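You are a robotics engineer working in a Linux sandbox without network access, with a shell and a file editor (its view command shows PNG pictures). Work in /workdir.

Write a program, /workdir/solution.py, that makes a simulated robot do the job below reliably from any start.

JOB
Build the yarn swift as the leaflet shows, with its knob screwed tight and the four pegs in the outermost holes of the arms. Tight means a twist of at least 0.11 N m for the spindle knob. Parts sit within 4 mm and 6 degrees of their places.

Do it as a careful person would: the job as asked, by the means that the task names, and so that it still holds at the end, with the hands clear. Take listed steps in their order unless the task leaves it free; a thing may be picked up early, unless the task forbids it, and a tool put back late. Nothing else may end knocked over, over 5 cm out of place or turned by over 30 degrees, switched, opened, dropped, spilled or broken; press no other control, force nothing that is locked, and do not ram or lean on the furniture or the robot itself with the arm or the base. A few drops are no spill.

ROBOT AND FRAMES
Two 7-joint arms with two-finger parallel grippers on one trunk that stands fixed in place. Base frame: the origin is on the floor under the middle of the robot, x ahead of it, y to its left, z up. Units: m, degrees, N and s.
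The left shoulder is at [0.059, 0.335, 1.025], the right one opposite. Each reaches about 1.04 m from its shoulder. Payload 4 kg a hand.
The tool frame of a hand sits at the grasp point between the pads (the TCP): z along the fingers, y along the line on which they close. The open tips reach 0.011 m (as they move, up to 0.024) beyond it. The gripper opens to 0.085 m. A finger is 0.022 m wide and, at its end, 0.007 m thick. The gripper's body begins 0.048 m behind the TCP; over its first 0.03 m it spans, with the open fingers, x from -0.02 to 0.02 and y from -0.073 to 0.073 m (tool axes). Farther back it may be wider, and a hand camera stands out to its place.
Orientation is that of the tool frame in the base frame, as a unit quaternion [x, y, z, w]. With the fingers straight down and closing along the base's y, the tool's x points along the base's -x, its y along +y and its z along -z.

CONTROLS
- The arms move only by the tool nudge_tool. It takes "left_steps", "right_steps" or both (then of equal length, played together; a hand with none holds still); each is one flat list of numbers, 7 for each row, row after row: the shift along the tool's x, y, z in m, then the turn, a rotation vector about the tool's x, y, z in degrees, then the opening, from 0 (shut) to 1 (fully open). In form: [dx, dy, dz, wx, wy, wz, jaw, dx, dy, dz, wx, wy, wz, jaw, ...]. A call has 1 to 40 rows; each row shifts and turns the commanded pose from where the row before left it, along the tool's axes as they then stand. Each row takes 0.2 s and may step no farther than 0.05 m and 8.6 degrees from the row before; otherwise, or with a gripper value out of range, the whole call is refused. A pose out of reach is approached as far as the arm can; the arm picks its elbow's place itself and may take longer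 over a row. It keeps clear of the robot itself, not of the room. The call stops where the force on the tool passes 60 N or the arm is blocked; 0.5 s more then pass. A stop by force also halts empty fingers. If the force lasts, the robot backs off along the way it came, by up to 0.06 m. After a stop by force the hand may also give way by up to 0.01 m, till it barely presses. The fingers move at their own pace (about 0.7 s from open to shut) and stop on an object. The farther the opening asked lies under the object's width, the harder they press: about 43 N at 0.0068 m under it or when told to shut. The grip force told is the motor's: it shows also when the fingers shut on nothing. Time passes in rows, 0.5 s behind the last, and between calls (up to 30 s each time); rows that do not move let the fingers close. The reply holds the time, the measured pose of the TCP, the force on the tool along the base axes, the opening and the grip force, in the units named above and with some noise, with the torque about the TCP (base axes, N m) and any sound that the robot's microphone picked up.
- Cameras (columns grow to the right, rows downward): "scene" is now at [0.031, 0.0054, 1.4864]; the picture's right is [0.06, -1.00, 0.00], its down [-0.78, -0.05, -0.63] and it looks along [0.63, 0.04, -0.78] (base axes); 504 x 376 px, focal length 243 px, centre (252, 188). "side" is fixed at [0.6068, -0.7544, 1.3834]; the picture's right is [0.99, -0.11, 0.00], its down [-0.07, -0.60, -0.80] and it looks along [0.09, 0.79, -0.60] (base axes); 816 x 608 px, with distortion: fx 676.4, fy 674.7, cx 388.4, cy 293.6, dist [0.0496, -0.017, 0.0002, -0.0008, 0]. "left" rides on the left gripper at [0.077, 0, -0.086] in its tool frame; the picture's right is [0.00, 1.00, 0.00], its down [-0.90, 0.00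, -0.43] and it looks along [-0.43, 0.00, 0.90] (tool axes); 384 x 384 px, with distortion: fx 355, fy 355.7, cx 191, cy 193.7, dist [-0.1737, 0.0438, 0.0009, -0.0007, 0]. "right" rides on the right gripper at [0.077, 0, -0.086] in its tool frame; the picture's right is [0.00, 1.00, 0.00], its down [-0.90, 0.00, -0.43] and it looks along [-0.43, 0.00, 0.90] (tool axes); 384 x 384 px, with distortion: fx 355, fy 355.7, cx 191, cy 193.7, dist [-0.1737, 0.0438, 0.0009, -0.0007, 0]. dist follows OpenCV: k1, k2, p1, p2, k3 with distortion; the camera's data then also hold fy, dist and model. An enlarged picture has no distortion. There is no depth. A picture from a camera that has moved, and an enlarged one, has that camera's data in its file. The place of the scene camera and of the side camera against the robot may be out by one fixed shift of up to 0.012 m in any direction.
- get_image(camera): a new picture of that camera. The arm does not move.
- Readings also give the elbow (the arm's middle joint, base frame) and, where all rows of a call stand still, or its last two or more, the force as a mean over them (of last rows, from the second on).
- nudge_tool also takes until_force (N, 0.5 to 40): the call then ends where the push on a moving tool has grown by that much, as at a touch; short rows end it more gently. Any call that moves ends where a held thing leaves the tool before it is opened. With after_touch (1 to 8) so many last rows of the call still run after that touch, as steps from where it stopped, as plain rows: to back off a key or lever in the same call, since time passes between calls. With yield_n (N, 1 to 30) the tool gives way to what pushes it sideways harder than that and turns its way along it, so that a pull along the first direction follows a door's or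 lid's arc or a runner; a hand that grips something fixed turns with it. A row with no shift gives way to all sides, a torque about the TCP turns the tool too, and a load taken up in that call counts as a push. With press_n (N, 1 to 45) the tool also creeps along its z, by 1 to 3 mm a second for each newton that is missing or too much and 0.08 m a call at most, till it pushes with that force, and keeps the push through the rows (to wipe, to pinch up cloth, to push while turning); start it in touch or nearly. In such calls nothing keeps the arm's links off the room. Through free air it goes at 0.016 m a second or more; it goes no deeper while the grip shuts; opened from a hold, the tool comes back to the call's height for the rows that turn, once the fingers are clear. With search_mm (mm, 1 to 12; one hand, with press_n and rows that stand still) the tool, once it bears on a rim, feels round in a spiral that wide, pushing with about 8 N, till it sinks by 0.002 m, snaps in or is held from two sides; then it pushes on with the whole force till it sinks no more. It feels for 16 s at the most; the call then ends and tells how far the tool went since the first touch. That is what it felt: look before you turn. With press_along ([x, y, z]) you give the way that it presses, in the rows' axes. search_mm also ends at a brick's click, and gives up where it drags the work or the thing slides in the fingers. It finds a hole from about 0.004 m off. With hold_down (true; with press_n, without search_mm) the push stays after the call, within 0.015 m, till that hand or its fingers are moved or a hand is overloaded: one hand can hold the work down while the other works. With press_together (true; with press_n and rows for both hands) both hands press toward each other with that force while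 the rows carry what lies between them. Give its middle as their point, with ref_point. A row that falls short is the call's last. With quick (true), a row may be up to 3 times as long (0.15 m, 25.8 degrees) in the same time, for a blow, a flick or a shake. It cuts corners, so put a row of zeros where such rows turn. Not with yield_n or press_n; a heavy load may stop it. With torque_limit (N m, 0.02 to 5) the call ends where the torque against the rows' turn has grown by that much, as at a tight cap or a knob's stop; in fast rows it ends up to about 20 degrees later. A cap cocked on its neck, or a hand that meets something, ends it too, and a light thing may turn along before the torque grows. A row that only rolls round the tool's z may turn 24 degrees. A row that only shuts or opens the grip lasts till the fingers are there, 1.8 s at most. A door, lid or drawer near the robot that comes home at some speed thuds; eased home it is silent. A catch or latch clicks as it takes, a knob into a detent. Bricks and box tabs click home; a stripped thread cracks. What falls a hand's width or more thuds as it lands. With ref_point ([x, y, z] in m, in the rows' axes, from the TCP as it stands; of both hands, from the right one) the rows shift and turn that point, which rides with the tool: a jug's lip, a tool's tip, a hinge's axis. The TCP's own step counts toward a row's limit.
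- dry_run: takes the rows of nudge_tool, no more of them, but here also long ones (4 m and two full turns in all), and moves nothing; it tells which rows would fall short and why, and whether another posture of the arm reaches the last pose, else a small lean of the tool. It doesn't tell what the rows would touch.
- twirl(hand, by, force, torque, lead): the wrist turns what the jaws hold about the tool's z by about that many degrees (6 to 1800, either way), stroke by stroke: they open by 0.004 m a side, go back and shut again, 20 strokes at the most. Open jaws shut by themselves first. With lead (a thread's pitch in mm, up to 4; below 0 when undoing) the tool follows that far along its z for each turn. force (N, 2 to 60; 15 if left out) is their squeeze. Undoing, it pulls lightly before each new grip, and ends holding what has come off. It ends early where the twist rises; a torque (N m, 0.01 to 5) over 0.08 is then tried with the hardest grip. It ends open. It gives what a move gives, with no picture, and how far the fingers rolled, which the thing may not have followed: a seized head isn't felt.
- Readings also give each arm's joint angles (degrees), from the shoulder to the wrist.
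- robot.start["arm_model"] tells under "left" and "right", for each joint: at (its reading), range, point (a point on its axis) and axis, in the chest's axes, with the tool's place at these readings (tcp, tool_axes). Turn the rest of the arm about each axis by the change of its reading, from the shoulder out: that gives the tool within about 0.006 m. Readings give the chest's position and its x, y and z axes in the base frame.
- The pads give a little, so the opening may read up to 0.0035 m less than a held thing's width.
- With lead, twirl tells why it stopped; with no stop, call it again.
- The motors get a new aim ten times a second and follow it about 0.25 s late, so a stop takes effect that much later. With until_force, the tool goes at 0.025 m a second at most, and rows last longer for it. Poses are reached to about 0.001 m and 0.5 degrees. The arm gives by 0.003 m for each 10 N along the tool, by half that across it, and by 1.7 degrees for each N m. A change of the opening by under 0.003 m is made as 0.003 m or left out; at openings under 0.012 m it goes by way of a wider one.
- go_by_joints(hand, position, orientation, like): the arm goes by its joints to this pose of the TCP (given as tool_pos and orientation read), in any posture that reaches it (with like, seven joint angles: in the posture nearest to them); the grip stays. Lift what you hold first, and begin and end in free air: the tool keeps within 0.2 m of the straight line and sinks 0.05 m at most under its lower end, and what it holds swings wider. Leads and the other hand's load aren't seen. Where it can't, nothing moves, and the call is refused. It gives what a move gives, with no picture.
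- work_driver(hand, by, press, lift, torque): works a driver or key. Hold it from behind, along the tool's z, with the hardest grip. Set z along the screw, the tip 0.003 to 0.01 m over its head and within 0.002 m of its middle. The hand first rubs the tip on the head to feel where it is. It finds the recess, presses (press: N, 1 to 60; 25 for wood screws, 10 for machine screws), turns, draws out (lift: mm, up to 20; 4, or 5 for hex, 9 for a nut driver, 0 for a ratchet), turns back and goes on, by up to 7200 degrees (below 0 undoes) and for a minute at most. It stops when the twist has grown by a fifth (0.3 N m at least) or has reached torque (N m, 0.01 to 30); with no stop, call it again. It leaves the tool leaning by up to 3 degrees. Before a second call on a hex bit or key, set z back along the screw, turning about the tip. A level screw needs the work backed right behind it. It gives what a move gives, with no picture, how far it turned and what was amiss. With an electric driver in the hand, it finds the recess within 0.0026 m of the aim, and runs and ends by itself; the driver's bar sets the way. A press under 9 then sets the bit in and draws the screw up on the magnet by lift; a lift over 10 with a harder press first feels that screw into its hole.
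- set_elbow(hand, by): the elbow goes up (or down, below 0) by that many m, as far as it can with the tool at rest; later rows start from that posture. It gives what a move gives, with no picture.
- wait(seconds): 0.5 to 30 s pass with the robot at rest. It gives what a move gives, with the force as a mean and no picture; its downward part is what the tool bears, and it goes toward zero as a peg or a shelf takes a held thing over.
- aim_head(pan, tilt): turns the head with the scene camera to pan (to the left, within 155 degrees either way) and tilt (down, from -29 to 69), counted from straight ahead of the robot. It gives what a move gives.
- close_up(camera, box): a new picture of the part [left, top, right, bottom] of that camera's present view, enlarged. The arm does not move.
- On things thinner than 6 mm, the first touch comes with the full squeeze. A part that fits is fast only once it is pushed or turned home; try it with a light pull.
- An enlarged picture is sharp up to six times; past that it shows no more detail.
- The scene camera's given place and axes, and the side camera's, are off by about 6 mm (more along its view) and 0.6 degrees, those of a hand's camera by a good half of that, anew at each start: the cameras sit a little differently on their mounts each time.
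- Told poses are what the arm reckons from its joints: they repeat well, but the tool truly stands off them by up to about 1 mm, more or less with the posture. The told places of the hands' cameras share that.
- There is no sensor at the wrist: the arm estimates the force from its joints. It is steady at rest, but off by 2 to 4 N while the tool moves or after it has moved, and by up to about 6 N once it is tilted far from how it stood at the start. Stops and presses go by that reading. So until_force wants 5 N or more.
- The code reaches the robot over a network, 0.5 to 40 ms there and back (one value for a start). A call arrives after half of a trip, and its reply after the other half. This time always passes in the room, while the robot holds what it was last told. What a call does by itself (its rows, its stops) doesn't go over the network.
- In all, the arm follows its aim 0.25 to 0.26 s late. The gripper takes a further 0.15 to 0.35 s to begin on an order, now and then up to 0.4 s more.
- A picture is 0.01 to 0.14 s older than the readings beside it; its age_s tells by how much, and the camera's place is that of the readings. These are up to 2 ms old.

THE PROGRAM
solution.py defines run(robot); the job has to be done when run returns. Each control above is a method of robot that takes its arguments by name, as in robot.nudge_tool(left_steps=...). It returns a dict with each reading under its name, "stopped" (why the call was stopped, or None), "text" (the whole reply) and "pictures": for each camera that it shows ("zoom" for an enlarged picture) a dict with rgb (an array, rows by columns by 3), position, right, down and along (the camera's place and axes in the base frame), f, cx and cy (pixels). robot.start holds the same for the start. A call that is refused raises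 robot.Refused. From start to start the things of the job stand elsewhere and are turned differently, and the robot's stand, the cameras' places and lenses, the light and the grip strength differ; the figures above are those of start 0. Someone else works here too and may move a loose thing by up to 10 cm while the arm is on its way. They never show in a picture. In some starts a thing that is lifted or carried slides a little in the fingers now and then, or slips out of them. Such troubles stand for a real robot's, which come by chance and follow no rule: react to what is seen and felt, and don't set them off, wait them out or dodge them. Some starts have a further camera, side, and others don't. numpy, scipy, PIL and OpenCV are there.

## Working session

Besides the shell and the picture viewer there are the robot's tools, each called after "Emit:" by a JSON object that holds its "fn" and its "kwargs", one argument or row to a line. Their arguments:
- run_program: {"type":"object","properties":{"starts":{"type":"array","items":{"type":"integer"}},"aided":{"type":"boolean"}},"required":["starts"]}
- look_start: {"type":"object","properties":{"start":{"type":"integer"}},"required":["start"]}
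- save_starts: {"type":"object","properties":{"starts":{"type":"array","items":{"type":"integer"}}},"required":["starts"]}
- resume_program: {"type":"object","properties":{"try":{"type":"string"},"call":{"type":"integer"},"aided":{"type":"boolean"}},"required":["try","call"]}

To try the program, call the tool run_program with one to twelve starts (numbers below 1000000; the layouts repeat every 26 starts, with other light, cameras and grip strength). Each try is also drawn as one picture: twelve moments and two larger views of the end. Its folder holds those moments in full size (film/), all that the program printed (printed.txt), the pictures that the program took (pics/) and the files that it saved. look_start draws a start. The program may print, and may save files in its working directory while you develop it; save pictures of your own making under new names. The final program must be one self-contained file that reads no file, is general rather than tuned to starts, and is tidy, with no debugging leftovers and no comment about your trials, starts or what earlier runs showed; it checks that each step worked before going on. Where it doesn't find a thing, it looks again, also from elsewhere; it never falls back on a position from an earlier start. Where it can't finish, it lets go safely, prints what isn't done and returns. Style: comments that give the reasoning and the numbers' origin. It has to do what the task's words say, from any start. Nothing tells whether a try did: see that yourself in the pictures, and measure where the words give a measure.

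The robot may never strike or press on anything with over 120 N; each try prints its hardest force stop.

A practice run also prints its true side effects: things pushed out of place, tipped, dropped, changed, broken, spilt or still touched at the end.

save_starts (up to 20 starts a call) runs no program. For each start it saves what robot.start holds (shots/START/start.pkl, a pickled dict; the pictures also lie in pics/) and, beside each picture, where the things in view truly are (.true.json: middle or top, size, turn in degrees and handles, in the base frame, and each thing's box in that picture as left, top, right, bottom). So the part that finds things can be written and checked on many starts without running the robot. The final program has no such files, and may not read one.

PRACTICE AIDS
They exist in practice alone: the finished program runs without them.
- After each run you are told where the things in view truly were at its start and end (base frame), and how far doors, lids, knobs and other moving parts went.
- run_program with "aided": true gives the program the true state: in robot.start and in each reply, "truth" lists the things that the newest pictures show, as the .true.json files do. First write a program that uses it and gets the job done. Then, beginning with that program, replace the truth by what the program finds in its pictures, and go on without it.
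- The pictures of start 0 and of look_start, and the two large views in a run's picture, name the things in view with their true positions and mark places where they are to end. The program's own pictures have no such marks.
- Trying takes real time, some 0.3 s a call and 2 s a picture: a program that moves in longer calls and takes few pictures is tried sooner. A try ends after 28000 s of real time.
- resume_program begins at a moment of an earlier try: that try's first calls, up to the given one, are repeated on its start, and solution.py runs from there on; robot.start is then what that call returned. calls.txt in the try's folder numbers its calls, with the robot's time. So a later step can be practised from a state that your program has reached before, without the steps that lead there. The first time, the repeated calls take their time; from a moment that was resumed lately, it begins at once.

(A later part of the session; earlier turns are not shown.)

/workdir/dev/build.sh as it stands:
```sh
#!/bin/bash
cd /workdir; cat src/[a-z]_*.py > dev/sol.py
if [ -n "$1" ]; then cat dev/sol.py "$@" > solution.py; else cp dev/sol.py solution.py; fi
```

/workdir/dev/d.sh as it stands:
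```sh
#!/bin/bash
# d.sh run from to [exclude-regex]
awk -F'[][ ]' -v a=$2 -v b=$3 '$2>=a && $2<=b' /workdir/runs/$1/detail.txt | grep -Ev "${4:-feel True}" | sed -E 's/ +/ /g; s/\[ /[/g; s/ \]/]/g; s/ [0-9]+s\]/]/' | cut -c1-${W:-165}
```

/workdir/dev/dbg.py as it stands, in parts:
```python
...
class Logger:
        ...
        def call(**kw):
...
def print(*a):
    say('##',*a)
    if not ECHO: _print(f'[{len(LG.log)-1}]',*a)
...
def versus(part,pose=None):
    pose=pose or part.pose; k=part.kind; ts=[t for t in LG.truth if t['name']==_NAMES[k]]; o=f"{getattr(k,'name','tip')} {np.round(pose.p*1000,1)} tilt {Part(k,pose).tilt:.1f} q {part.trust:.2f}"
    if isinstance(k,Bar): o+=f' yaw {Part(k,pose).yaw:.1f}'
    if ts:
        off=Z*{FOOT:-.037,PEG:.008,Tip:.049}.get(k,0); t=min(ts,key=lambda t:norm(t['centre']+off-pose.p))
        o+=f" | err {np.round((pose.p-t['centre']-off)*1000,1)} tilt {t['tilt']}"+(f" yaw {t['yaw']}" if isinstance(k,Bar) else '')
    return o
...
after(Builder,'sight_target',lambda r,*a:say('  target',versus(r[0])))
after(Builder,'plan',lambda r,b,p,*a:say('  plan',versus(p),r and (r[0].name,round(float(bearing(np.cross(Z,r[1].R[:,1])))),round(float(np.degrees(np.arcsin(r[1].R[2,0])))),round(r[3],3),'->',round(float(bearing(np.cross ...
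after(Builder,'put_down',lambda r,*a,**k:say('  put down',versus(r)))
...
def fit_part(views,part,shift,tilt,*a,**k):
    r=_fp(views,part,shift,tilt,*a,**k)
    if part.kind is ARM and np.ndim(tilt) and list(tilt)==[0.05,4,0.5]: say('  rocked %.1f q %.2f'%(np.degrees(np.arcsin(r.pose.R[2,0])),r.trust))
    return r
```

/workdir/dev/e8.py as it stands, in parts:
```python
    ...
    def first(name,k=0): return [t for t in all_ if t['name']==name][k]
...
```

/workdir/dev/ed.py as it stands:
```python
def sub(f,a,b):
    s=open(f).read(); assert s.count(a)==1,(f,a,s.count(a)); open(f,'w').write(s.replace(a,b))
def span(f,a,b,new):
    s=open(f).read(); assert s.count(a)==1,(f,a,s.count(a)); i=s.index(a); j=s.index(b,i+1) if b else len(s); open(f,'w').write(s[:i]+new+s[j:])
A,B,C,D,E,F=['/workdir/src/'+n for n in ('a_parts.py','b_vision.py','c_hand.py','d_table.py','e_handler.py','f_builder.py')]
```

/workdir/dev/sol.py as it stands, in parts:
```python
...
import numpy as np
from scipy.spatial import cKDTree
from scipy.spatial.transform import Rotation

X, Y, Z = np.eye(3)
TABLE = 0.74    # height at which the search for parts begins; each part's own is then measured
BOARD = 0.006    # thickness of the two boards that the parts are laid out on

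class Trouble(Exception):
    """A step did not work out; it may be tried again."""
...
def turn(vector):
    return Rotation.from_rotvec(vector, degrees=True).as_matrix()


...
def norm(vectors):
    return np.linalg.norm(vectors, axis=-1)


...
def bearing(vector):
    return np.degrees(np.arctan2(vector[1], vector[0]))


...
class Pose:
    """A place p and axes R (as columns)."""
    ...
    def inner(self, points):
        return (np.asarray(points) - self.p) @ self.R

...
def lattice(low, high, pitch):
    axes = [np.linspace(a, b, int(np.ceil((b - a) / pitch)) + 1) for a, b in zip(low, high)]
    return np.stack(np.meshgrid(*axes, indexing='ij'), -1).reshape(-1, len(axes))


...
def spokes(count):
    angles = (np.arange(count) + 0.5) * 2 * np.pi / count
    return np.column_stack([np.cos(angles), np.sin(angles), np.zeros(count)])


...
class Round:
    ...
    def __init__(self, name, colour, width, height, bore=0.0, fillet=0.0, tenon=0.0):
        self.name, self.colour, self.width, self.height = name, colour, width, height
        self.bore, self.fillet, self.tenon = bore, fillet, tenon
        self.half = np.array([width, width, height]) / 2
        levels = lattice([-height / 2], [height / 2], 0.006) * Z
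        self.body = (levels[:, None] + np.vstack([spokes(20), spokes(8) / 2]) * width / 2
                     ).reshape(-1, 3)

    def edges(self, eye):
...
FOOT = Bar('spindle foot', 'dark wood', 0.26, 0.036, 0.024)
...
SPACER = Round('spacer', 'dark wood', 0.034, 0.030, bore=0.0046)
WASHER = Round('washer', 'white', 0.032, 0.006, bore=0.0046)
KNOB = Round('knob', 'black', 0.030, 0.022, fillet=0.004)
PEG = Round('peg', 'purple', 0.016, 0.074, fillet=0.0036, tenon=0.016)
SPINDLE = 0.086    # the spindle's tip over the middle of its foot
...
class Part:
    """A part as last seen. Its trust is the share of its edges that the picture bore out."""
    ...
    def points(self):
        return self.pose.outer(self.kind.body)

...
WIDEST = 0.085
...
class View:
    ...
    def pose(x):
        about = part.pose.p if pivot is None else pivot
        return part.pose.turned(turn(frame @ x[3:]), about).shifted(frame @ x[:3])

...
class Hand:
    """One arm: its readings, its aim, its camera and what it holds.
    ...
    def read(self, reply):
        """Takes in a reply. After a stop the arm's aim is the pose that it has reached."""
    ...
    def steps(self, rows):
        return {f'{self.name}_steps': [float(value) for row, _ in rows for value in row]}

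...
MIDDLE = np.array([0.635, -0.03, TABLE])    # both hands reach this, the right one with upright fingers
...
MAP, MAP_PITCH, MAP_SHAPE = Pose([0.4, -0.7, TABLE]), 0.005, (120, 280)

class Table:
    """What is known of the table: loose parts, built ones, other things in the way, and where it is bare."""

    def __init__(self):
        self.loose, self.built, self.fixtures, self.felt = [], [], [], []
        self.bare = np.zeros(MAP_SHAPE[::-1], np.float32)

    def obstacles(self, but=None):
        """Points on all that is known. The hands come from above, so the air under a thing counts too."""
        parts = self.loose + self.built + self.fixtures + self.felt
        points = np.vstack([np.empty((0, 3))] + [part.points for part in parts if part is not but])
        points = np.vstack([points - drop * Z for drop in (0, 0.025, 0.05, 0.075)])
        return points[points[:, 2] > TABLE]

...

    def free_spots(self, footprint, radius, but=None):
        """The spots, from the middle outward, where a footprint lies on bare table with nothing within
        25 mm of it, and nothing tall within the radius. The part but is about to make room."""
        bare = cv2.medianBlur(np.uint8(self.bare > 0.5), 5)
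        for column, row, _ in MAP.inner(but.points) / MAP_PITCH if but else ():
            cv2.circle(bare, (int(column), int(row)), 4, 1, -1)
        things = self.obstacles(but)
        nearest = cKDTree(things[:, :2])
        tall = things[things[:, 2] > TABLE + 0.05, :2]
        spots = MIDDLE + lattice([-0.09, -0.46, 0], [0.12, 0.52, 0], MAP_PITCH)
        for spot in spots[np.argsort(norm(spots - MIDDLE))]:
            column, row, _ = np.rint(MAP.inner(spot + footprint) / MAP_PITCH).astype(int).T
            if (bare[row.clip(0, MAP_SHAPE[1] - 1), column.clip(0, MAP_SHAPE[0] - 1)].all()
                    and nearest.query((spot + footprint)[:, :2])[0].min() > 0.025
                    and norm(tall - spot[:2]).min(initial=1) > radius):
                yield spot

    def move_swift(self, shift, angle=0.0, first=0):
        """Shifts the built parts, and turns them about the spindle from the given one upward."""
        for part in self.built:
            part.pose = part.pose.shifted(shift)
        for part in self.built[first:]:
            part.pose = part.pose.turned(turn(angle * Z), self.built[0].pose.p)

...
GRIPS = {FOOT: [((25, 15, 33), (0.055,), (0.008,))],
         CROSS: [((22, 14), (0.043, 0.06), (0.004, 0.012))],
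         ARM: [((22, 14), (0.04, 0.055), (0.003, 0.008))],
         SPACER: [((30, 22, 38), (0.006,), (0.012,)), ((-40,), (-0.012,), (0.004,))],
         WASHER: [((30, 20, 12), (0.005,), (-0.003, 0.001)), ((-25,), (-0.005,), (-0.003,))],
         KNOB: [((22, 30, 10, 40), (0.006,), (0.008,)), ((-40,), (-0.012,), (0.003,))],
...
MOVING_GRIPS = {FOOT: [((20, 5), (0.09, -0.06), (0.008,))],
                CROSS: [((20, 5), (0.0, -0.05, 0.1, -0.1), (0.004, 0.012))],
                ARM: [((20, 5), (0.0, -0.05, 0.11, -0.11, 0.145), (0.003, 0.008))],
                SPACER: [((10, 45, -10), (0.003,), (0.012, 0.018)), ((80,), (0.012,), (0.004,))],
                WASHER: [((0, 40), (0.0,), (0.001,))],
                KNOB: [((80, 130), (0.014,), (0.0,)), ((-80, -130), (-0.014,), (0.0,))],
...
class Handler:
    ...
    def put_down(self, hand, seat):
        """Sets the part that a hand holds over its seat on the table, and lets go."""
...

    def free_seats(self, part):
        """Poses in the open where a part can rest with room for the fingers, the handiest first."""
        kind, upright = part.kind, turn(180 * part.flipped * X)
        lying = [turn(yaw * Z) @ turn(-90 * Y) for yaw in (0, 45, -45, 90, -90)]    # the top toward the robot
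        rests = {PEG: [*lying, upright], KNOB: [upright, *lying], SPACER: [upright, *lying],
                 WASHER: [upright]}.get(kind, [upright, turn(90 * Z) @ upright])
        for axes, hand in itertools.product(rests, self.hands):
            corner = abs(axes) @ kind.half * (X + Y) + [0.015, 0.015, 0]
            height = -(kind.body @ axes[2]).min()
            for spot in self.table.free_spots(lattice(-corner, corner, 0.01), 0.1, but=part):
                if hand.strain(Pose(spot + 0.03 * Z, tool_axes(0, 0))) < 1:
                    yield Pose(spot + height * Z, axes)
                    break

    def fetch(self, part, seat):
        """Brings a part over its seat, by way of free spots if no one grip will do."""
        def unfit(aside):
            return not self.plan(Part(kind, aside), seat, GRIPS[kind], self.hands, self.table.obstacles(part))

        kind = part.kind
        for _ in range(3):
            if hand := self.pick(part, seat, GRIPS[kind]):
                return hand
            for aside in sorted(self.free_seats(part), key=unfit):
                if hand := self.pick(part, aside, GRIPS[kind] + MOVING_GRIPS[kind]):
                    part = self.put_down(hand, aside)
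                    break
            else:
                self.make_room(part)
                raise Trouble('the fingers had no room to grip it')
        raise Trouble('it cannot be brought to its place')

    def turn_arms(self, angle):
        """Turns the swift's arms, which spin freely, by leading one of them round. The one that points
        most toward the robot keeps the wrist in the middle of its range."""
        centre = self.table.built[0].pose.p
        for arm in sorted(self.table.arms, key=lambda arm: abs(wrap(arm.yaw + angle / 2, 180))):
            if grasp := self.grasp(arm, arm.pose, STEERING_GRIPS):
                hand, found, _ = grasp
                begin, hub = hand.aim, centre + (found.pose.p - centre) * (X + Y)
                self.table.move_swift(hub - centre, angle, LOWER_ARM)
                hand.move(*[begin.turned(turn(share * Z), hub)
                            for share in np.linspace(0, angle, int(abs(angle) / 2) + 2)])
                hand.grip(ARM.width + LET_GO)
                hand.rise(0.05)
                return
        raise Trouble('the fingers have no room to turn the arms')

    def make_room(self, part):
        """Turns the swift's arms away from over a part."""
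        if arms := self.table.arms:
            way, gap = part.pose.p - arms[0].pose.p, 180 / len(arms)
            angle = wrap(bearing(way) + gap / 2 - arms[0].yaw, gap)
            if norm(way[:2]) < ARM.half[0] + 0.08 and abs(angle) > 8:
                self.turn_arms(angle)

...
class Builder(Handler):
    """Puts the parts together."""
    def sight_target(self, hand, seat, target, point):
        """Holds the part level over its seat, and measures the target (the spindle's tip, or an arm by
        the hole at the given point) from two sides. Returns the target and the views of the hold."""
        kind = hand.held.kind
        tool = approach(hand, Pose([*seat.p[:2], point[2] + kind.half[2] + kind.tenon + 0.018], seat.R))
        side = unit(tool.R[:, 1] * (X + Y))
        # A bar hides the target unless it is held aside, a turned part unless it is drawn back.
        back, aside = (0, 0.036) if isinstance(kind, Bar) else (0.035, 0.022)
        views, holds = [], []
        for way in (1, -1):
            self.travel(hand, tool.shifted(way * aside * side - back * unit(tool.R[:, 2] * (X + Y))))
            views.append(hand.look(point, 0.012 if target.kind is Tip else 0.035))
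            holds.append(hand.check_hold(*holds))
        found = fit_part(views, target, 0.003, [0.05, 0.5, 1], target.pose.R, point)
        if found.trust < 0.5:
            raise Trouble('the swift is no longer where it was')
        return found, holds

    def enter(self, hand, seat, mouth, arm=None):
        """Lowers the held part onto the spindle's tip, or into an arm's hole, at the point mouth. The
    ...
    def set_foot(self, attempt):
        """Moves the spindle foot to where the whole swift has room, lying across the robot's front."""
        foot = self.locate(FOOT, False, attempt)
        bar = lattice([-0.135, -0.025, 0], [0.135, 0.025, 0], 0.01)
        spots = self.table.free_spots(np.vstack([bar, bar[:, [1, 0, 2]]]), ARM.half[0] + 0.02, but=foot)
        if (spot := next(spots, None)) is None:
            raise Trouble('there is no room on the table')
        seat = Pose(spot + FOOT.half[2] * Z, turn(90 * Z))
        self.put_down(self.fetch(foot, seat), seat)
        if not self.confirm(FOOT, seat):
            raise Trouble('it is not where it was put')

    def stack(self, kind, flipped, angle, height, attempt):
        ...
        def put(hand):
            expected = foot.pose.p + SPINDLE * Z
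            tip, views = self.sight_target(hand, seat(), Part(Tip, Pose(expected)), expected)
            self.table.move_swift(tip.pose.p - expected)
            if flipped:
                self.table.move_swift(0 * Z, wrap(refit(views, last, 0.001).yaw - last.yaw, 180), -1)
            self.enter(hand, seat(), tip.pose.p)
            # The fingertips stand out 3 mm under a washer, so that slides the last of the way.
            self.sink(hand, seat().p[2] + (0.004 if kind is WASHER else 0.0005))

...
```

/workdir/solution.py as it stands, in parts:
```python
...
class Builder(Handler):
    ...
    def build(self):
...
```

Emit:
{"fn": "run_program", "kwargs": {
  "starts": [6,13,18],
  "aided": true
}}

```text
start 6: the program ran to its end; ended at 576 s after 461 calls; force stops 0; side effects: none; picture: runs/024_start6/film.png
truly, at the start (base frame, m): spindle foot middle [0.697, -0.005, 0.789], turned 125.0 degrees; cross foot middle [0.698, 0.275, 0.758], turned -5.0 degrees; spindle spacer middle [0.541, -0.204, 0.755], turned -95.0 degrees; nylon washer middle [0.735, -0.285, 0.757], turned -90.0 degrees; nylon washer middle [0.795, -0.285, 0.757], turned -90.0 degrees; swift arm middle [0.703, 0.343, 0.755], turned -5.0 degrees; swift arm middle [0.708, 0.409, 0.755], turned -5.0 degrees; yarn peg middle [0.615, -0.205, 0.792], turned -90.0 degrees; yarn peg middle [0.672, -0.205, 0.792], turned -90.0 degrees; yarn peg middle [0.729, -0.205, 0.792], turned -90.0 degrees; yarn peg middle [0.786, -0.205, 0.792], turned -90.0 degrees; spindle knob middle [0.611, -0.262, 0.757], turned -15.0 degrees; peg board middle [0.7, -0.245, 0.751], turned -90.0 degrees; arm board middle [0.703, 0.343, 0.743], turned -95.0 degrees
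truly, at the end (base frame, m): spindle foot middle [0.636, -0.004, 0.789], turned 90.0 degrees; cross foot middle [0.636, -0.004, 0.752], turned 0.0 degrees; spindle spacer middle [0.636, -0.003, 0.779], turned -95.0 degrees; nylon washer middle [0.735, -0.285, 0.757], turned -90.0 degrees; nylon washer middle [0.795, -0.285, 0.757], turned -90.0 degrees; swift arm middle [0.703, 0.343, 0.755], turned -5.0 degrees; swift arm middle [0.708, 0.409, 0.755], turned -5.0 degrees; yarn peg middle [0.615, -0.205, 0.792], turned -90.0 degrees; yarn peg middle [0.672, -0.205, 0.792], turned -90.0 degrees; yarn peg middle [0.729, -0.205, 0.792], turned -90.0 degrees; yarn peg middle [0.786, -0.205, 0.792], turned -90.0 degrees; spindle knob middle [0.611, -0.262, 0.757], turned -15.0 degrees; arm board middle [0.703, 0.343, 0.743], turned -95.0 degrees; peg board middle [0.7, -0.245, 0.751], turned -90.0 degrees
[207] washer: the fingers had no room to grip it
[230] washer: the fingers had no room to grip it
[253] washer: the fingers had no room to grip it
[276] washer: the fingers had no room to grip it
[299] washer: the fingers had no room to grip it
[322] washer: the fingers had no room to grip it
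[345] washer: the fingers had no room to grip it
[368] washer: the fingers had no room to grip it
[391] washer: the fingers had no room to grip it
[413] washer: the fingers had no room to grip it
[436] washer: the fingers had no room to grip it
[458] washer: the fingers had no room to grip it
[458] Gave up at: washer. Not built in: 2 x arm, 2 x washer, 1 x knob, 4 x peg.
calls 462 clock 576.3 cpu 63

start 13: the program ran to its end; ended at 2369 s after 1674 calls; force stops 0; side effects: none; picture: runs/024_start13/film.png
truly, at the start (base frame, m): spindle foot middle [0.698, -0.164, 0.789], turned 172.0 degrees; cross foot middle [0.713, 0.178, 0.758], turned 172.0 degrees; spindle spacer middle [0.536, -0.341, 0.755], turned 61.0 degrees; nylon washer middle [0.735, -0.385, 0.757], turned -90.0 degrees; nylon washer middle [0.795, -0.385, 0.757], turned -90.0 degrees; swift arm middle [0.686, 0.25, 0.755], turned 0.0 degrees; swift arm middle [0.687, 0.316, 0.755], turned 0.0 degrees; yarn peg middle [0.615, -0.305, 0.792], turned -90.0 degrees; yarn peg middle [0.672, -0.305, 0.792], turned -90.0 degrees; yarn peg middle [0.729, -0.305, 0.792], turned -90.0 degrees; yarn peg middle [0.786, -0.305, 0.792], turned -90.0 degrees; spindle knob middle [0.667, -0.346, 0.757], turned -92.0 degrees; peg board middle [0.7, -0.345, 0.751], turned -90.0 degrees; arm board middle [0.686, 0.25, 0.743], turned -90.0 degrees
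truly, at the end (base frame, m): spindle foot middle [0.633, -0.032, 0.789], turned -91.0 degrees; cross foot middle [0.633, -0.032, 0.752], turned 179.0 degrees; spindle spacer middle [0.633, -0.031, 0.779], turned 63.0 degrees; nylon washer middle [0.633, -0.031, 0.797], turned -87.0 degrees; nylon washer middle [0.633, -0.031, 0.821], turned -71.0 degrees; swift arm middle [0.632, -0.031, 0.809], turned -12.0 degrees; swift arm middle [0.632, -0.031, 0.809], turned 77.0 degrees; yarn peg middle [0.481, 0.001, 0.847], turned -57.0 degrees; yarn peg middle [0.666, 0.12, 0.849], turned -28.0 degrees; yarn peg middle [0.598, -0.183, 0.847], turned -57.0 degrees; yarn peg middle [0.733, -0.185, 0.748], turned -90.0 degrees; spindle knob middle [0.633, -0.032, 0.836], turned 169.0 degrees; peg board middle [0.7, -0.345, 0.751], turned -90.0 degrees; arm board middle [0.686, 0.25, 0.743], turned -90.0 degrees
[272] arm: it does not go down to its seat
[702] sound thud
[702] peg: it slipped out of the fingers
[787] peg: the fingers had no room to grip it
[886] peg: it cannot be brought to its place
[978] peg: it cannot be brought to its place
[1070] peg: it cannot be brought to its place
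[1162] peg: it cannot be brought to its place
[1254] peg: it cannot be brought to its place
[1346] peg: it cannot be brought to its place
[1438] peg: it cannot be brought to its place
[1481] peg: it slipped out of the fingers
[1578] peg: it cannot be brought to its place
[1670] peg: it cannot be brought to its place
[1670] Gave up at: peg. Not built in: 1 x peg.
calls 1675 clock 2369.2 cpu 220

start 18: the program ran to its end; ended at 1166 s after 795 calls; force stops 0; side effects: none; picture: runs/024_start18/film.png
truly, at the start (base frame, m): spindle foot middle [0.712, 0.071, 0.789], turned -179.0 degrees; cross foot middle [0.713, 0.227, 0.758], turned -178.0 degrees; spindle spacer middle [0.566, -0.342, 0.759], turned -78.0 degrees; nylon washer middle [0.735, -0.335, 0.757], turned -90.0 degrees; nylon washer middle [0.795, -0.335, 0.757], turned -90.0 degrees; swift arm middle [0.705, 0.3, 0.755], turned 0.0 degrees; swift arm middle [0.705, 0.366, 0.755], turned 0.0 degrees; yarn peg middle [0.615, -0.255, 0.792], turned -90.0 degrees; yarn peg middle [0.672, -0.255, 0.792], turned -90.0 degrees; yarn peg middle [0.729, -0.255, 0.792], turned -90.0 degrees; yarn peg middle [0.786, -0.255, 0.792], turned -90.0 degrees; spindle knob middle [0.684, -0.343, 0.757], turned 73.0 degrees; arm board middle [0.705, 0.3, 0.743], turned -90.0 degrees
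truly, at the end (base frame, m): spindle foot middle [0.634, -0.029, 0.789], turned -91.0 degrees; cross foot middle [0.634, -0.029, 0.752], turned 179.0 degrees; spindle spacer middle [0.634, -0.03, 0.779], turned -78.0 degrees; nylon washer middle [0.634, -0.03, 0.797], turned -108.0 degrees; nylon washer middle [0.634, -0.03, 0.821], turned -108.0 degrees; swift arm middle [0.634, -0.029, 0.809], turned -46.0 degrees; swift arm middle [0.634, -0.029, 0.809], turned 43.0 degrees; yarn peg middle [0.526, 0.083, 0.848], turned -90.0 degrees; yarn peg middle [0.746, 0.077, 0.848], turned -75.0 degrees; yarn peg middle [0.521, -0.136, 0.848], turned -90.0 degrees; yarn peg middle [0.741, -0.141, 0.848], turned -90.0 degrees; spindle knob middle [0.634, -0.029, 0.836], turned 76.0 degrees; arm board middle [0.705, 0.3, 0.743], turned -90.0 degrees; peg board middle [0.7, -0.295, 0.751], turned -90.0 degrees
[98] cross foot: it is no longer where it was
[194] spacer: it is no longer where it was
[225] spacer: it is no longer where it was
[794] The swift is built.
calls 796 clock 1166.2 cpu 43
```

```bash
cd /workdir && dev/d.sh 024_start6 170 232 'feel True|dry' | cut -c1-150 | awk '!s[substr($0,6,60)]++' | head -30; echo; dev/d.sh 024_start13 250 275; echo; dev/d.sh 024_start13 770 890 'feel True|dry|\[(635|545|7[0-9][0-9])\. '
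```

```text
[174] hold spacer [601.1 -29.9 871.6] tilt 0.2 q 0.94 | err [-0.9 -0.9 0.6] tilt 0 in hand [-6.69 0. 23.]
[177] hold spacer [600.7 14. 872.4] tilt 0.2 q 0.93 | err [-0.3 -1. 0.4] tilt 0 in hand [-6.67 0. 22.99]
[177] target tip [635.6 -7.6 838.] tilt 0.0 q 0.88 | err [-0.4 -0.6 -0.] tilt 0
[181] hold spacer [636.1 -8. 845.6] tilt 0.2 q 0.94 | err [-0.9 -1. 0.6] tilt 0 in hand [-6.67 0.01 22.98]
[182] stop: stopped in row 5 (left hand): the force on the tool changed by as much
[182] feel False [0.7 -0.4 59.7] F [0.2, 1.0, 0.4]
[183] hold spacer [635.9 -8.4 839.2] tilt 2.9 q 0.87 | err [-1.1 -1.4 0.2] tilt 1 in hand [-7.38 0.02 22.89]
[184] search [-0.0006, 0.0042, -0.0005]
[185] hold spacer [635.1 -4.2 779.3] tilt 0.6 q 0.71 | err [-0.9 -1.2 0.3] tilt 0 in hand [-6.59 0.04 22.39]
[199] inspect spacer [634.8 -4.2 780.5] tilt 0.4 q 0.78 | err [-1.2 -1.2 1.5] tilt 0
[199] == confirm spacer True
[199] >>>> step 4 washer resume at 197
[205] stock arm703,344 arm710,420 was733,-286 was733,-286 kno608,-262 peg727,-204 peg785,-205 peg670,-204 peg611,-204
[205] plan washer [733. -285.7 758.3] tilt 0.0 q 1.00 | err [-2. -0.7 1.3] tilt 0 None
[206] plan washer [560. -95. 743.] tilt 0.0 q 1.00 | err [-175. 190. -14.] tilt 0 ('left', 0, 30, 0.052, '->', 0, 30)
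[207] ## washer: the fingers had no room to grip it
[212] swift spindle foot [634.4 -5.1 752.] tilt 0.0 q 1.00 yaw 90.3 | err [-1.6 -1.1 -0.] tilt 0 yaw 90.0
[221] inspect washer [634.7 -5.6 805.5] tilt 1.8 q 0.00 | err [-100.3 279.4 48.5] tilt 0
[221] == confirm washer False
[228] stock arm703,344 arm710,420 was733,-285 was733,-285 kno608,-262 peg727,-204 peg785,-205 peg670,-204 peg611,-203
[228] plan washer [733.2 -285.5 758.2] tilt 0.0 q 1.00 | err [-1.8 -0.5 1.2] tilt 0 None
[229] plan washer [560. -100. 743.] tilt 0.0 q 1.00 | err [-175. 185. -14.] tilt 0 ('left', 0, 30, 0.052, '->', 0, 30)

[253] hold arm [609.9 -54.3 864.9] tilt 0.4 q 0.92 yaw -44.8 | err [-0.1 -0.3 -0.1] tilt 0 yaw -45.0 in hand [29.66 0.09 34.13]
[256] hold arm [660.9 -3.4 864.3] tilt 0.5 q 0.96 yaw -44.8 | err [-0.1 -0.4 -0.7] tilt 0 yaw -45.0 in hand [29.66 0.09 34.13]
[256] target tip [634.4 -30.2 833.6] tilt 0.1 q 0.66 | err [-1.6 -1.2 -4.4] tilt 0
[260] hold arm [634.9 -30.1 835.1] tilt 0.7 q 0.96 yaw -44.7 | err [-0.1 -0.1 0.1] tilt 0 yaw -45.0 in hand [29.7 -0.03 33.98]
[261] stop: stopped in row 4 (left hand): the force on the tool changed by as much
[261] feel False [0.2 0. 26.9] F [-0.4, 0.0, 0.3]
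[262] hold arm [634.9 -30.2 832.9] tilt 1.0 q 0.87 yaw -44.8 | err [-0.1 -0.2 -0.1] tilt 1 yaw -45.0 in hand [29.72 -0.01 33.78]
[263] search [-0.0003, -0.0005, 0.0001]
[264] hold arm [634. -31.1 809.2] tilt 0.6 q 0.82 yaw -46.0 | err [0. -0.1 0.2] tilt 1 yaw -46.0 in hand [29.73 0.02 33.56]
[265] search [-0.0005, 0.0004, -0.0001]
[266] hold arm [633.2 -31.4 809.] tilt 0.7 q 0.83 yaw -46.9 | err [0.2 -0.4 -0.] tilt 1 yaw -47.0 in hand [29.81 0.02 33.59]
[267] search [0.0006, -0.0005, 0.0002]
[268] hold arm [634.1 -30.8 808.9] tilt 0.7 q 0.83 yaw -45.9 | err [0.1 0.2 -0.1] tilt 0 yaw -46.0 in hand [29.72 0.02 33.61]
[269] search [-0.0007, 0.0004, -0.0003]
[270] hold arm [632.3 -32.3 809.] tilt 1.0 q 0.82 yaw -48.4 | err [-0.7 -0.3 -0.] tilt 1 yaw -48.0 in hand [29.82 0.04 33.57]
[271] search [0.001, 0.0003, 0.0]
[272] ## arm: it does not go down to its seat

[779] plan arm [632.1 -31.6 808.7] tilt 0.0 q 0.57 yaw 134.9 | err [0.1 0.4 -0.3] tilt 0 yaw -45.0 ('left', -45, 10, 0.05, '->', -45, 10)
[787] turned arms 33.4
[787] ## peg: the fingers had no room to grip it
[794] stock peg723,-171/90
[799] swift spindle foot [632.1 -31.6 752.5] tilt 0.0 q 1.00 yaw 88.8 | err [-0.9 0.4 0.5] tilt 0 yaw -91.0 arm [632.1 -31.6 809.5] tilt 0.0 q 1.00 yaw 168.2 | err [
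[806] inspect peg [787.5 -61.1 854.7] tilt 2.1 q 0.00 | err [58.5 116.9 98.7] tilt 90
[806] == confirm peg False
[810] stock peg724,-172/89
[810] plan peg [724. -171.7 753.5] tilt 89.1 q 0.85 | err [-5. 6.3 -2.5] tilt 90 None
[810] plan peg [725. -185. 747.9] tilt 90.0 q 1.00 | err [-4. -7. -8.1] tilt 90 None
[810] plan peg [720. -175. 747.9] tilt 90.0 q 1.00 | err [-9. 3. -8.1] tilt 90 None
[810] plan peg [720. -175. 747.9] tilt 90.0 q 1.00 | err [-9. 3. -8.1] tilt 90 None
[810] plan peg [720. -175. 747.9] tilt 90.0 q 1.00 | err [-9. 3. -8.1] tilt 90 None
[810] plan peg [720. -175. 747.9] tilt 90.0 q 1.00 | err [-9. 3. -8.1] tilt 90 None
[812] plan peg [720. -175. 793.] tilt 0.0 q 1.00 | err [-9. 3. 37.] tilt 90 ('right', 0, 22, 0.036, '->', 15, 22)
[815] plan peg [724. -171.7 753.5] tilt 89.1 q 0.85 | err [-5. 6.3 -2.5] tilt 90 None
[815] plan peg [724. -171.7 753.5] tilt 89.1 q 0.85 | err [-5. 6.3 -2.5] tilt 90 None
[818] plan peg [724. -171.7 753.5] tilt 89.1 q 0.85 | err [-5. 6.3 -2.5] tilt 90 None
[819] plan peg [724. -171.7 753.5] tilt 89.1 q 0.85 | err [-5. 6.3 -2.5] tilt 90 ('right', -56, 19, 0.036, '->', 0, 20)
[828] plan peg [724.7 -171.9 749.2] tilt 87.7 q 0.85 | err [-4.3 6.1 -6.8] tilt 90 ('right', -56, 18, 0.036, '->', 0, 20)
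[836] hold peg [724.7 -171.7 808.8] tilt 86.7 q 0.85 | err [-4.3 6.3 -7.2] tilt 90 in hand [-5.05 -0.06 19.85]
[838] hold peg [724.2 -185.4 777.3] tilt 89.3 q 0.74 | err [-7.8 0.6 -7.7] tilt 93 in hand [-5.68 -0.03 20.27]
[842] put down peg [724.9 -185. 749.4] tilt 90.0 q 1.00 | err [-7.1 1. -35.6] tilt 93
[842] plan peg [724.9 -185. 749.4] tilt 90.0 q 1.00 | err [-7.1 1. -35.6] tilt 93 None
[842] plan peg [725. -185. 747.9] tilt 90.0 q 1.00 | err [-7. 1. -37.1] tilt 93 None
[842] plan peg [720. -175. 747.9] tilt 90.0 q 1.00 | err [-12. 11. -37.1] tilt 93 None
[842] plan peg [720. -175. 747.9] tilt 90.0 q 1.00 | err [-12. 11. -37.1] tilt 93 None
[842] plan peg [720. -175. 747.9] tilt 90.0 q 1.00 | err [-12. 11. -37.1] tilt 93 None
[842] plan peg [720. -175. 747.9] tilt 90.0 q 1.00 | err [-12. 11. -37.1] tilt 93 None
[844] plan peg [720. -175. 793.] tilt 0.0 q 1.00 | err [-12. 11. 8.] tilt 93 ('right', 0, 22, 0.036, '->', 15, 22)
[844] plan peg [724.9 -185. 749.4] tilt 90.0 q 1.00 | err [-7.1 1. -35.6] tilt 93 None
[844] plan peg [724.9 -185. 749.4] tilt 90.0 q 1.00 | err [-7.1 1. -35.6] tilt 93 None
[844] plan peg [724.9 -185. 749.4] tilt 90.0 q 1.00 | err [-7.1 1. -35.6] tilt 93 None
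[845] plan peg [724.9 -185. 749.4] tilt 90.0 q 1.00 | err [-7.1 1. -35.6] tilt 93 ('right', 0, 0, 0.036, '->', 0, 0)
[850] plan peg [725.5 -185. 748.7] tilt 88.1 q 0.74 | err [-7.5 0. -7.3] tilt 90 ('right', 0, 18, 0.036, '->', 0, 20)
[858] hold peg [725.3 -184.8 808.4] tilt 87.1 q 0.86 | err [-7.7 0.2 -6.6] tilt 90 in hand [-5.82 -0.08 19.51]
[860] hold peg [723.5 -185.2 777.3] tilt 89.3 q 0.82 | err [-7.5 -0.2 -7.7] tilt 92 in hand [-6.26 -0.07 19.85]
[864] put down peg [725.2 -185.1 749.4] tilt 89.7 q 1.00 | err [-5.8 -0.1 -35.6] tilt 92
[864] plan peg [725.2 -185.1 749.4] tilt 89.7 q 1.00 | err [-5.8 -0.1 -35.6] tilt 92 None
[864] plan peg [725. -185. 747.9] tilt 90.0 q 1.00 | err [-6. -0. -37.1] tilt 92 None
[864] plan peg [720. -175. 747.9] tilt 90.0 q 1.00 | err [-11. 10. -37.1] tilt 92 None
[864] plan peg [720. -175. 747.9] tilt 90.0 q 1.00 | err [-11. 10. -37.1] tilt 92 None
[864] plan peg [720. -175. 747.9] tilt 90.0 q 1.00 | err [-11. 10. -37.1] tilt 92 None
[864] plan peg [720. -175. 747.9] tilt 90.0 q 1.00 | err [-11. 10. -37.1] tilt 92 None
[866] plan peg [720. -175. 793.] tilt 0.0 q 1.00 | err [-11. 10. 8.] tilt 92 ('right', 0, 22, 0.036, '->', 15, 22)
[866] plan peg [725.2 -185.1 749.4] tilt 89.7 q 1.00 | err [-5.8 -0.1 -35.6] tilt 92 None
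[866] plan peg [725.2 -185.1 749.4] tilt 89.7 q 1.00 | err [-5.8 -0.1 -35.6] tilt 92 None
[866] plan peg [725.2 -185.1 749.4] tilt 89.7 q 1.00 | err [-5.8 -0.1 -35.6] tilt 92 None
[867] plan peg [725.2 -185.1 749.4] tilt 89.7 q 1.00 | err [-5.8 -0.1 -35.6] tilt 92 ('right', 0, 0, 0.036, '->', 0, 0)
[872] plan peg [725.5 -185.2 748.8] tilt 87.8 q 0.67 | err [-7.5 -0.2 -7.2] tilt 90 ('right', 0, 18, 0.036, '->', 0, 20)
[880] hold peg [726.2 -185.1 808.5] tilt 86.9 q 0.85 | err [-6.8 -0.1 -7.5] tilt 90 in hand [-4.94 -0.07 19.74]
[882] hold peg [725.2 -185.3 777.3] tilt 89.0 q 0.86 | err [-7.8 -0.3 -7.7] tilt 92 in hand [-5.17 -0.05 20.]
[884] stop: stopped in row 7 (right hand): the force on the tool changed by as muc
[884] feel False [-0.2 -0.2 3.3] F [0.2, 1.9, -0.6]
[886] put down peg [725.1 -185.1 749.8] tilt 89.8 q 1.00 | err [-7.9 -0.1 -35.2] tilt 92
[886] ## peg: it cannot be brought to its place
```

```bash
cd /workdir && PYTHONPATH=dev python3 - <<'EOF'
from ed import *
sub(A,"""        self.body = (levels[:, None] + np.vstack([spokes(20), spokes(8) / 2]) * width / 2
                     ).reshape(-1, 3)
""","""        disc = np.vstack([spokes(20), spokes(8) / 2, 0 * Z]) * width / 2
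        self.body = (levels[:, None] + disc).reshape(-1, 3)
""")
sub(A,"""TABLE = 0.74    # height at which the search for parts begins; each part's own is then measured
""","""TABLE = 0.74    # the height of the table top, measured by touch
""")
sub(A,"""from scipy.spatial import cKDTree
""","")
sub(F,"""        found = fit_part(views, target, 0.003, [0.05, 0.5, 1], target.pose.R, point)
""","""        found = fit_part(views, target, [0.003, 0.003, 0.001], [0.05, 0.5, 1], target.pose.R, point)
""")
sub(F,"""            self.table.move_swift(tip.pose.p - expected)
""","""            self.table.move_swift((tip.pose.p - expected) * (X + Y))
""")
sub(F,"""            self.enter(hand, seat(), tip.pose.p)
""","""            self.enter(hand, seat(), foot.pose.p + SPINDLE * Z)
""")
span(D,"    def free_spots(self","    def move_swift(self",'''    def room(self, but=None):
        """The cells of the map that are bare table with nothing within 25 mm, once the part but is gone."""
        bare = cv2.medianBlur(np.uint8(self.bare > 0.5), 5) > 0
        if but:
            bare |= distances(but.points) < 0.02
        return bare & (distances(self.obstacles(but)) > 0.025)

    def free_spots(self, footprint, radius, but=None):
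        """The spots in easy reach, from the middle outward, where a footprint has room and nothing tall
        stands within the radius."""
        room, things = self.room(but), self.obstacles(but)
        spots = MIDDLE + lattice([-0.09, -0.46, 0], [0.12, 0.52, 0], MAP_PITCH)
        spots = spots[distances(things[things[:, 2] > TABLE + 0.05])[cells(spots)] > radius]
        for offset in footprint:
            spots = spots[room[cells(spots + offset)]]
        return spots[np.argsort(norm(spots - MIDDLE))]

''')
sub(D,"""

class Table:""",'''

def cells(points):
    """The rows and columns of the map of the table in which points lie."""
    column, row = np.rint(MAP.inner(points)[:, :2] / MAP_PITCH).astype(int).clip(0, np.subtract(MAP_SHAPE, 1)).T
    return row, column


def distances(points):
    """How far each cell of the map is from the nearest of the points."""
    empty = np.ones(MAP_SHAPE[::-1], np.uint8)
    empty[cells(points)] = 0
    return MAP_PITCH * cv2.distanceTransform(empty, cv2.DIST_L2, 5)


class Table:''')
sub(F,"""        if (spot := next(spots, None)) is None:
            raise Trouble('there is no room on the table')
        seat = Pose(spot + FOOT""","""        if not len(spots):
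            raise Trouble('there is no room on the table')
        seat = Pose(spots[0] + FOOT""")
span(E,"    def free_seats(self","    def turn_arms(self",'''    def free_seats(self, part):
        """Poses in the open, 60 mm apart, where a part can rest with room for the fingers. Near ones and
        the handier ways of lying come first."""
        kind, upright = part.kind, turn(180 * part.flipped * X)
        lying = [turn(yaw * Z) @ turn(-90 * Y) for yaw in (0, 45, -45, 90, -90)]    # the top toward the robot
        rests = {PEG: [*lying, upright], KNOB: [upright, *lying], SPACER: [upright, *lying],
                 WASHER: [upright]}.get(kind, [upright, turn(90 * Z) @ upright])
        seats = []
        for rank, axes in enumerate(rests):
            body = kind.body @ axes.T
            corner = abs(body).max(0) * (X + Y) + [0.015, 0.015, 0]
            spots = self.table.free_spots(lattice(-corner, corner, 0.01), 0.1, but=part)
            while len(spots):
                seats.append((norm(spots[0] - part.pose.p) + 0.04 * rank,
                              Pose(spots[0] - body[:, 2].min() * Z, axes)))
                spots = spots[norm(spots - spots[0]) > 0.06]
        return [seat for _, seat in sorted(seats, key=lambda option: option[0])]

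    def fetch(self, part, seat):
        """Brings a part over its seat, by way of a free spot if no one grip will do."""
        kind = part.kind
        for _ in range(3):
            if hand := self.pick(part, seat, GRIPS[kind]):
                return hand
            things, any_grip = self.table.obstacles(but=part), GRIPS[kind] + MOVING_GRIPS[kind]
            for aside in self.free_seats(part):
                if (self.plan(part, aside, any_grip, self.hands, things)
                        and self.plan(Part(kind, aside), seat, GRIPS[kind], self.hands, things)
                        and (hand := self.pick(part, aside, any_grip))):
                    part = self.put_down(hand, aside)
                    break
            else:
                self.make_room(part)
                raise Trouble('the fingers had no room to grip it')
        raise Trouble('it cannot be brought to its place')

''')
EOF
cat > dev/drop.py <<'EOF'
# development only: drops parts on purpose while they are carried
DROP={}; SEED=0; LAST_STEP=99; _rng=None; _armed=[None]
_pick=Builder.pick
def pick(b,part,seat,choices):
    global _rng
    _rng=_rng or np.random.default_rng(SEED)
    plan=DROP.get(part.kind.name,[])
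    _armed[0]=plan[0] if plan else None
    try: return _pick(b,part,seat,choices)
    finally: _armed[0]=None
Builder.pick=pick
_move=Hand.move
def move(h,*way,step=0.035,**o):
    if h.held and len(way)==5 and _armed[0] is not None:
        share=_armed[0]; DROP[h.held.kind.name].pop(0); _armed[0]=None
        if share>0:
            rows=h.rows(way,step,7); k=max(1,int(share*len(rows)))
            rows=[(r[:6]+[0.0 if i<k else (h.held.kind.width+.008)/WIDEST],a) for i,(r,a) in enumerate(rows[:k+3])]
            for f in range(0,len(rows),40): h.call('nudge_tool',**h.steps(rows[f:f+40]))
            print('DROPPED at',rows[min(k,len(rows)-1)][1].p); h.exact=False
            h.read(h.call('nudge_tool',**h.steps([([0]*7,None)])))
            return
    return _move(h,*way,step=step,**o)
Hand.move=move
_persist2=Builder.persist
def persist(b,name,step):
    if _count[0]>LAST_STEP: raise Trouble('end of test')
    return _persist2(b,name,step)
Builder.persist=persist
_fetch=Builder.fetch
def fetch(b,part,seat):
    if part.tilt>8 or (part.kind is not PEG and part.pose.p[2]<0): print('  fetch',versus(part),'yaw %.0f'%bearing(part.pose.R[:,2]))
    return _fetch(b,part,seat)
Builder.fetch=fetch
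EOF
sed -i "s/^after(Builder,'plan',lambda r,b,p,\*a:say(/after(Builder,'plan',lambda r,b,p,*a:(r or a[1] is GRIPS[p.kind] and p.trust<1) and say(/" dev/dbg.py
grep ">>>>" runs/024_start18/detail.txt runs/024_start13/detail.txt | cut -d: -f2 | tr '\n' ';'
```

```text
[0 0s] >>>> step 0 first look resume at 0;[42 57s] >>>> step 1 spindle foot resume at 41;[80 107s] >>>> step 2 cross foot resume at 78;[181 236s] >>>> step 3 spacer resume at 179;[287 366s] >>>> step 4 washer resume at 285;[331 420s] >>>> step 5 arm resume at 329;[383 488s] >>>> step 6 arm resume at 381;[438 565s] >>>> step 7 washer resume at 436;[481 616s] >>>> step 8 knob resume at 479;[524 666s] >>>> step 9 tightening resume at 522;[552 878s] >>>> step 10 last look resume at 550;[555 882s] >>>> step 11 peg resume at 554;[609 944s] >>>> step 12 peg resume at 607;[663 1010s] >>>> step 13 peg resume at 661;[711 1064s] >>>> step 14 peg resume at 709;[755 1113s] >>>> step 15 last look resume at 753;[0 0s] >>>> step 0 first look resume at 0;[43 57s] >>>> step 1 spindle foot resume at 41;[81 108s] >>>> step 2 cross foot resume at 79;[135 181s] >>>> step 3 spacer resume at 133;[178 236s] >>>> step 4 washer resume at 176;[222 290s] >>>> step 5 arm resume at 220;[352 535s] >>>> step 6 arm resume at 350;[403 605s] >>>> step 7 washer resume at 401;[450 676s] >>>> step 8 knob resume at 448;[493 728s] >>>> step 9 tightening resume at 491;[521 939s] >>>> step 10 last look resume at 519;[524 942s] >>>> step 11 peg resume at 523;[578 1004s] >>>> step 12 peg resume at 576;[632 1071s] >>>> step 13 peg resume at 630;[680 1125s] >>>> step 14 peg resume at 678;
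```

```bash
cd /workdir && cat > dev/mk.sh <<'EOF'
#!/bin/bash
# mk.sh run step last_step 'DROP dict' [extra python]
cd /workdir; echo "RESUME=('$1',$2); LAST_STEP=$3; DROP=$4
$5" > dev/cfg.py; dev/build.sh dev/dbg.py dev/drop.py dev/cfg.py; python3 -c "import ast;ast.parse(open('solution.py').read())"
EOF
chmod +x dev/mk.sh; dev/mk.sh 024_start18 10 99 "{'peg':[.4,0,0,.55,0,0,.7,0,0,.85,0,0]}"; cd dev; python3 u3.py 021_start6 | cut -c1-1200 | tail -1
```

```text
spindle foot ('left', (-55, 25), (-90, 25), 0.055999999999999994) 0.0s | cross foot ('left', (-5, 14), (0, 14), 0.055999999999999994) 0.0s | spacer ('left', (0, 30), (0, 30), 0.054000000000000006) 0.5s | washer ('right', (15, 30), (0, 30), 0.052000000000000005) 0.6s | arm ('left', (-5, 22), (-45, 22), 0.05) 0.0s | arm ('left', (-5, 22), (45, 22), 0.05) 0.0s | washer ('right', (15, 30), (0, 30), 0.052000000000000005) 0.4s | knob ('right', (30, 22), (0, 22), 0.05) 0.6s | peg ('right', (0, 22), (0, 22), 0.036000000000000004) 0.5s | peg ('left', (-15, 34), (0, 34), 0.036000000000000004) 0.4s | peg ('right', (0, 22), (0, 22), 0.036000000000000004) 0.3s | peg ('right', (0, 22), (0, 22), 0.036000000000000004) 0.2s | 
```

Emit:
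{"fn": "resume_program", "kwargs": {
  "try": "024_start18",
  "call": 550,
  "aided": true
}}

```text
start 18: the program ran to its end; ended at 1767 s after 744 calls; force stops 0; side effects: ys peg2 on the floor; picture: runs/025_start18/film.png
truly, at the start (base frame, m): spindle foot middle [0.712, 0.071, 0.789], turned -179.0 degrees; cross foot middle [0.713, 0.227, 0.758], turned -178.0 degrees; spindle spacer middle [0.566, -0.342, 0.759], turned -78.0 degrees; nylon washer middle [0.735, -0.335, 0.757], turned -90.0 degrees; nylon washer middle [0.795, -0.335, 0.757], turned -90.0 degrees; swift arm middle [0.705, 0.3, 0.755], turned 0.0 degrees; swift arm middle [0.705, 0.366, 0.755], turned 0.0 degrees; yarn peg middle [0.615, -0.255, 0.792], turned -90.0 degrees; yarn peg middle [0.672, -0.255, 0.792], turned -90.0 degrees; yarn peg middle [0.729, -0.255, 0.792], turned -90.0 degrees; yarn peg middle [0.786, -0.255, 0.792], turned -90.0 degrees; spindle knob middle [0.684, -0.343, 0.757], turned 73.0 degrees; arm board middle [0.705, 0.3, 0.743], turned -90.0 degrees
truly, at the end (base frame, m): spindle foot middle [0.631, -0.025, 0.789], turned -91.0 degrees; cross foot middle [0.631, -0.025, 0.752], turned 180.0 degrees; spindle spacer middle [0.632, -0.025, 0.779], turned -78.0 degrees; nylon washer middle [0.632, -0.025, 0.797], turned -108.0 degrees; nylon washer middle [0.631, -0.025, 0.821], turned -161.0 degrees; swift arm middle [0.631, -0.025, 0.809], turned -98.0 degrees; swift arm middle [0.631, -0.025, 0.809], turned -9.0 degrees; yarn peg middle [0.561, -0.078, 0.748], turned 124.0 degrees; yarn peg middle [0.336, -0.746, 0.008], turned 51.0 degrees; yarn peg middle [0.681, -0.037, 0.826], turned 1.0 degrees; yarn peg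 middle [0.478, 0.0, 0.847], turned -162.0 degrees; spindle knob middle [0.631, -0.025, 0.836], turned 75.0 degrees; arm board middle [0.705, 0.3, 0.743], turned -90.0 degrees; peg board middle [0.7, -0.295, 0.751], turned -90.0 degrees
[30] sound thud
[30] DROPPED at [ 0.58 -0.14  0.93]
[31] peg: it slipped out of the fingers
[183] sound thud
[183] DROPPED at [ 0.64 -0.19  0.93]
[184] peg: it slipped out of the fingers
[209]   fetch peg [ 566.9 -151.3  753.3] tilt 87.1 q 0.78 | err [-7.1  4.7 -2.7] tilt 90 yaw 152
[446] peg: the fingers had no room to grip it
[465]   fetch peg [ 566.3 -151.6  753.3] tilt 87.8 q 0.87 | err [-7.7  4.4 -2.7] tilt 90 yaw 152
[517] sound thud
[533]   fetch peg [565.6 -74.4 748.5] tilt 88.4 q 0.91 | err [ 4.6  3.6 -7.5] tilt 90 yaw 34
[552] peg: the fingers had no room to grip it
[571]   fetch peg [565.8 -74.  748.5] tilt 88.2 q 0.92 | err [ 4.8  4.  -7.5] tilt 90 yaw 34
[571] peg: the fingers had no room to grip it
[588]   fetch peg [565.7 -74.2 747.6] tilt 88.9 q 0.89 | err [ 4.7  3.8 -8.4] tilt 90 yaw 34
[588] peg: the fingers had no room to grip it
[605]   fetch peg [565.7 -74.  748.5] tilt 89.0 q 0.89 | err [ 4.7  4.  -7.5] tilt 90 yaw 34
[605] peg: the fingers had no room to grip it
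[622]   fetch peg [565.8 -74.1 747.4] tilt 89.0 q 0.91 | err [ 4.8  3.9 -8.6] tilt 90 yaw 34
[622] peg: the fingers had no room to grip it
[639]   fetch peg [565.1 -74.  747.9] tilt 88.4 q 0.84 | err [ 4.1  4.  -8.1] tilt 90 yaw 34
[639] peg: the fingers had no room to grip it
[656]   fetch peg [565.2 -74.1 747.3] tilt 88.8 q 0.91 | err [ 4.2  3.9 -8.7] tilt 90 yaw 34
[656] peg: the fingers had no room to grip it
[673]   fetch peg [565.3 -74.2 747.7] tilt 88.9 q 0.92 | err [ 4.3  3.8 -8.3] tilt 90 yaw 34
[673] peg: the fingers had no room to grip it
[690]   fetch peg [565.2 -74.2 747. ] tilt 88.7 q 0.89 | err [ 4.2  3.8 -9. ] tilt 90 yaw 34
[690] peg: the fingers had no room to grip it
[707]   fetch peg [565.2 -74.1 747.6] tilt 89.1 q 0.90 | err [ 4.2  3.9 -8.4] tilt 90 yaw 34
[707] peg: the fingers had no room to grip it
[724]   fetch peg [565.2 -74.1 748.4] tilt 88.9 q 0.88 | err [ 4.2  3.9 -7.6] tilt 90 yaw 34
[724] peg: the fingers had no room to grip it
[741]   fetch peg [565.3 -74.1 748.2] tilt 88.8 q 0.92 | err [ 4.3  3.9 -7.8] tilt 90 yaw 34
[741] peg: the fingers had no room to grip it
[741] Gave up at: peg. Not built in: 1 x peg.
calls 745 clock 1767.0 cpu 203
```

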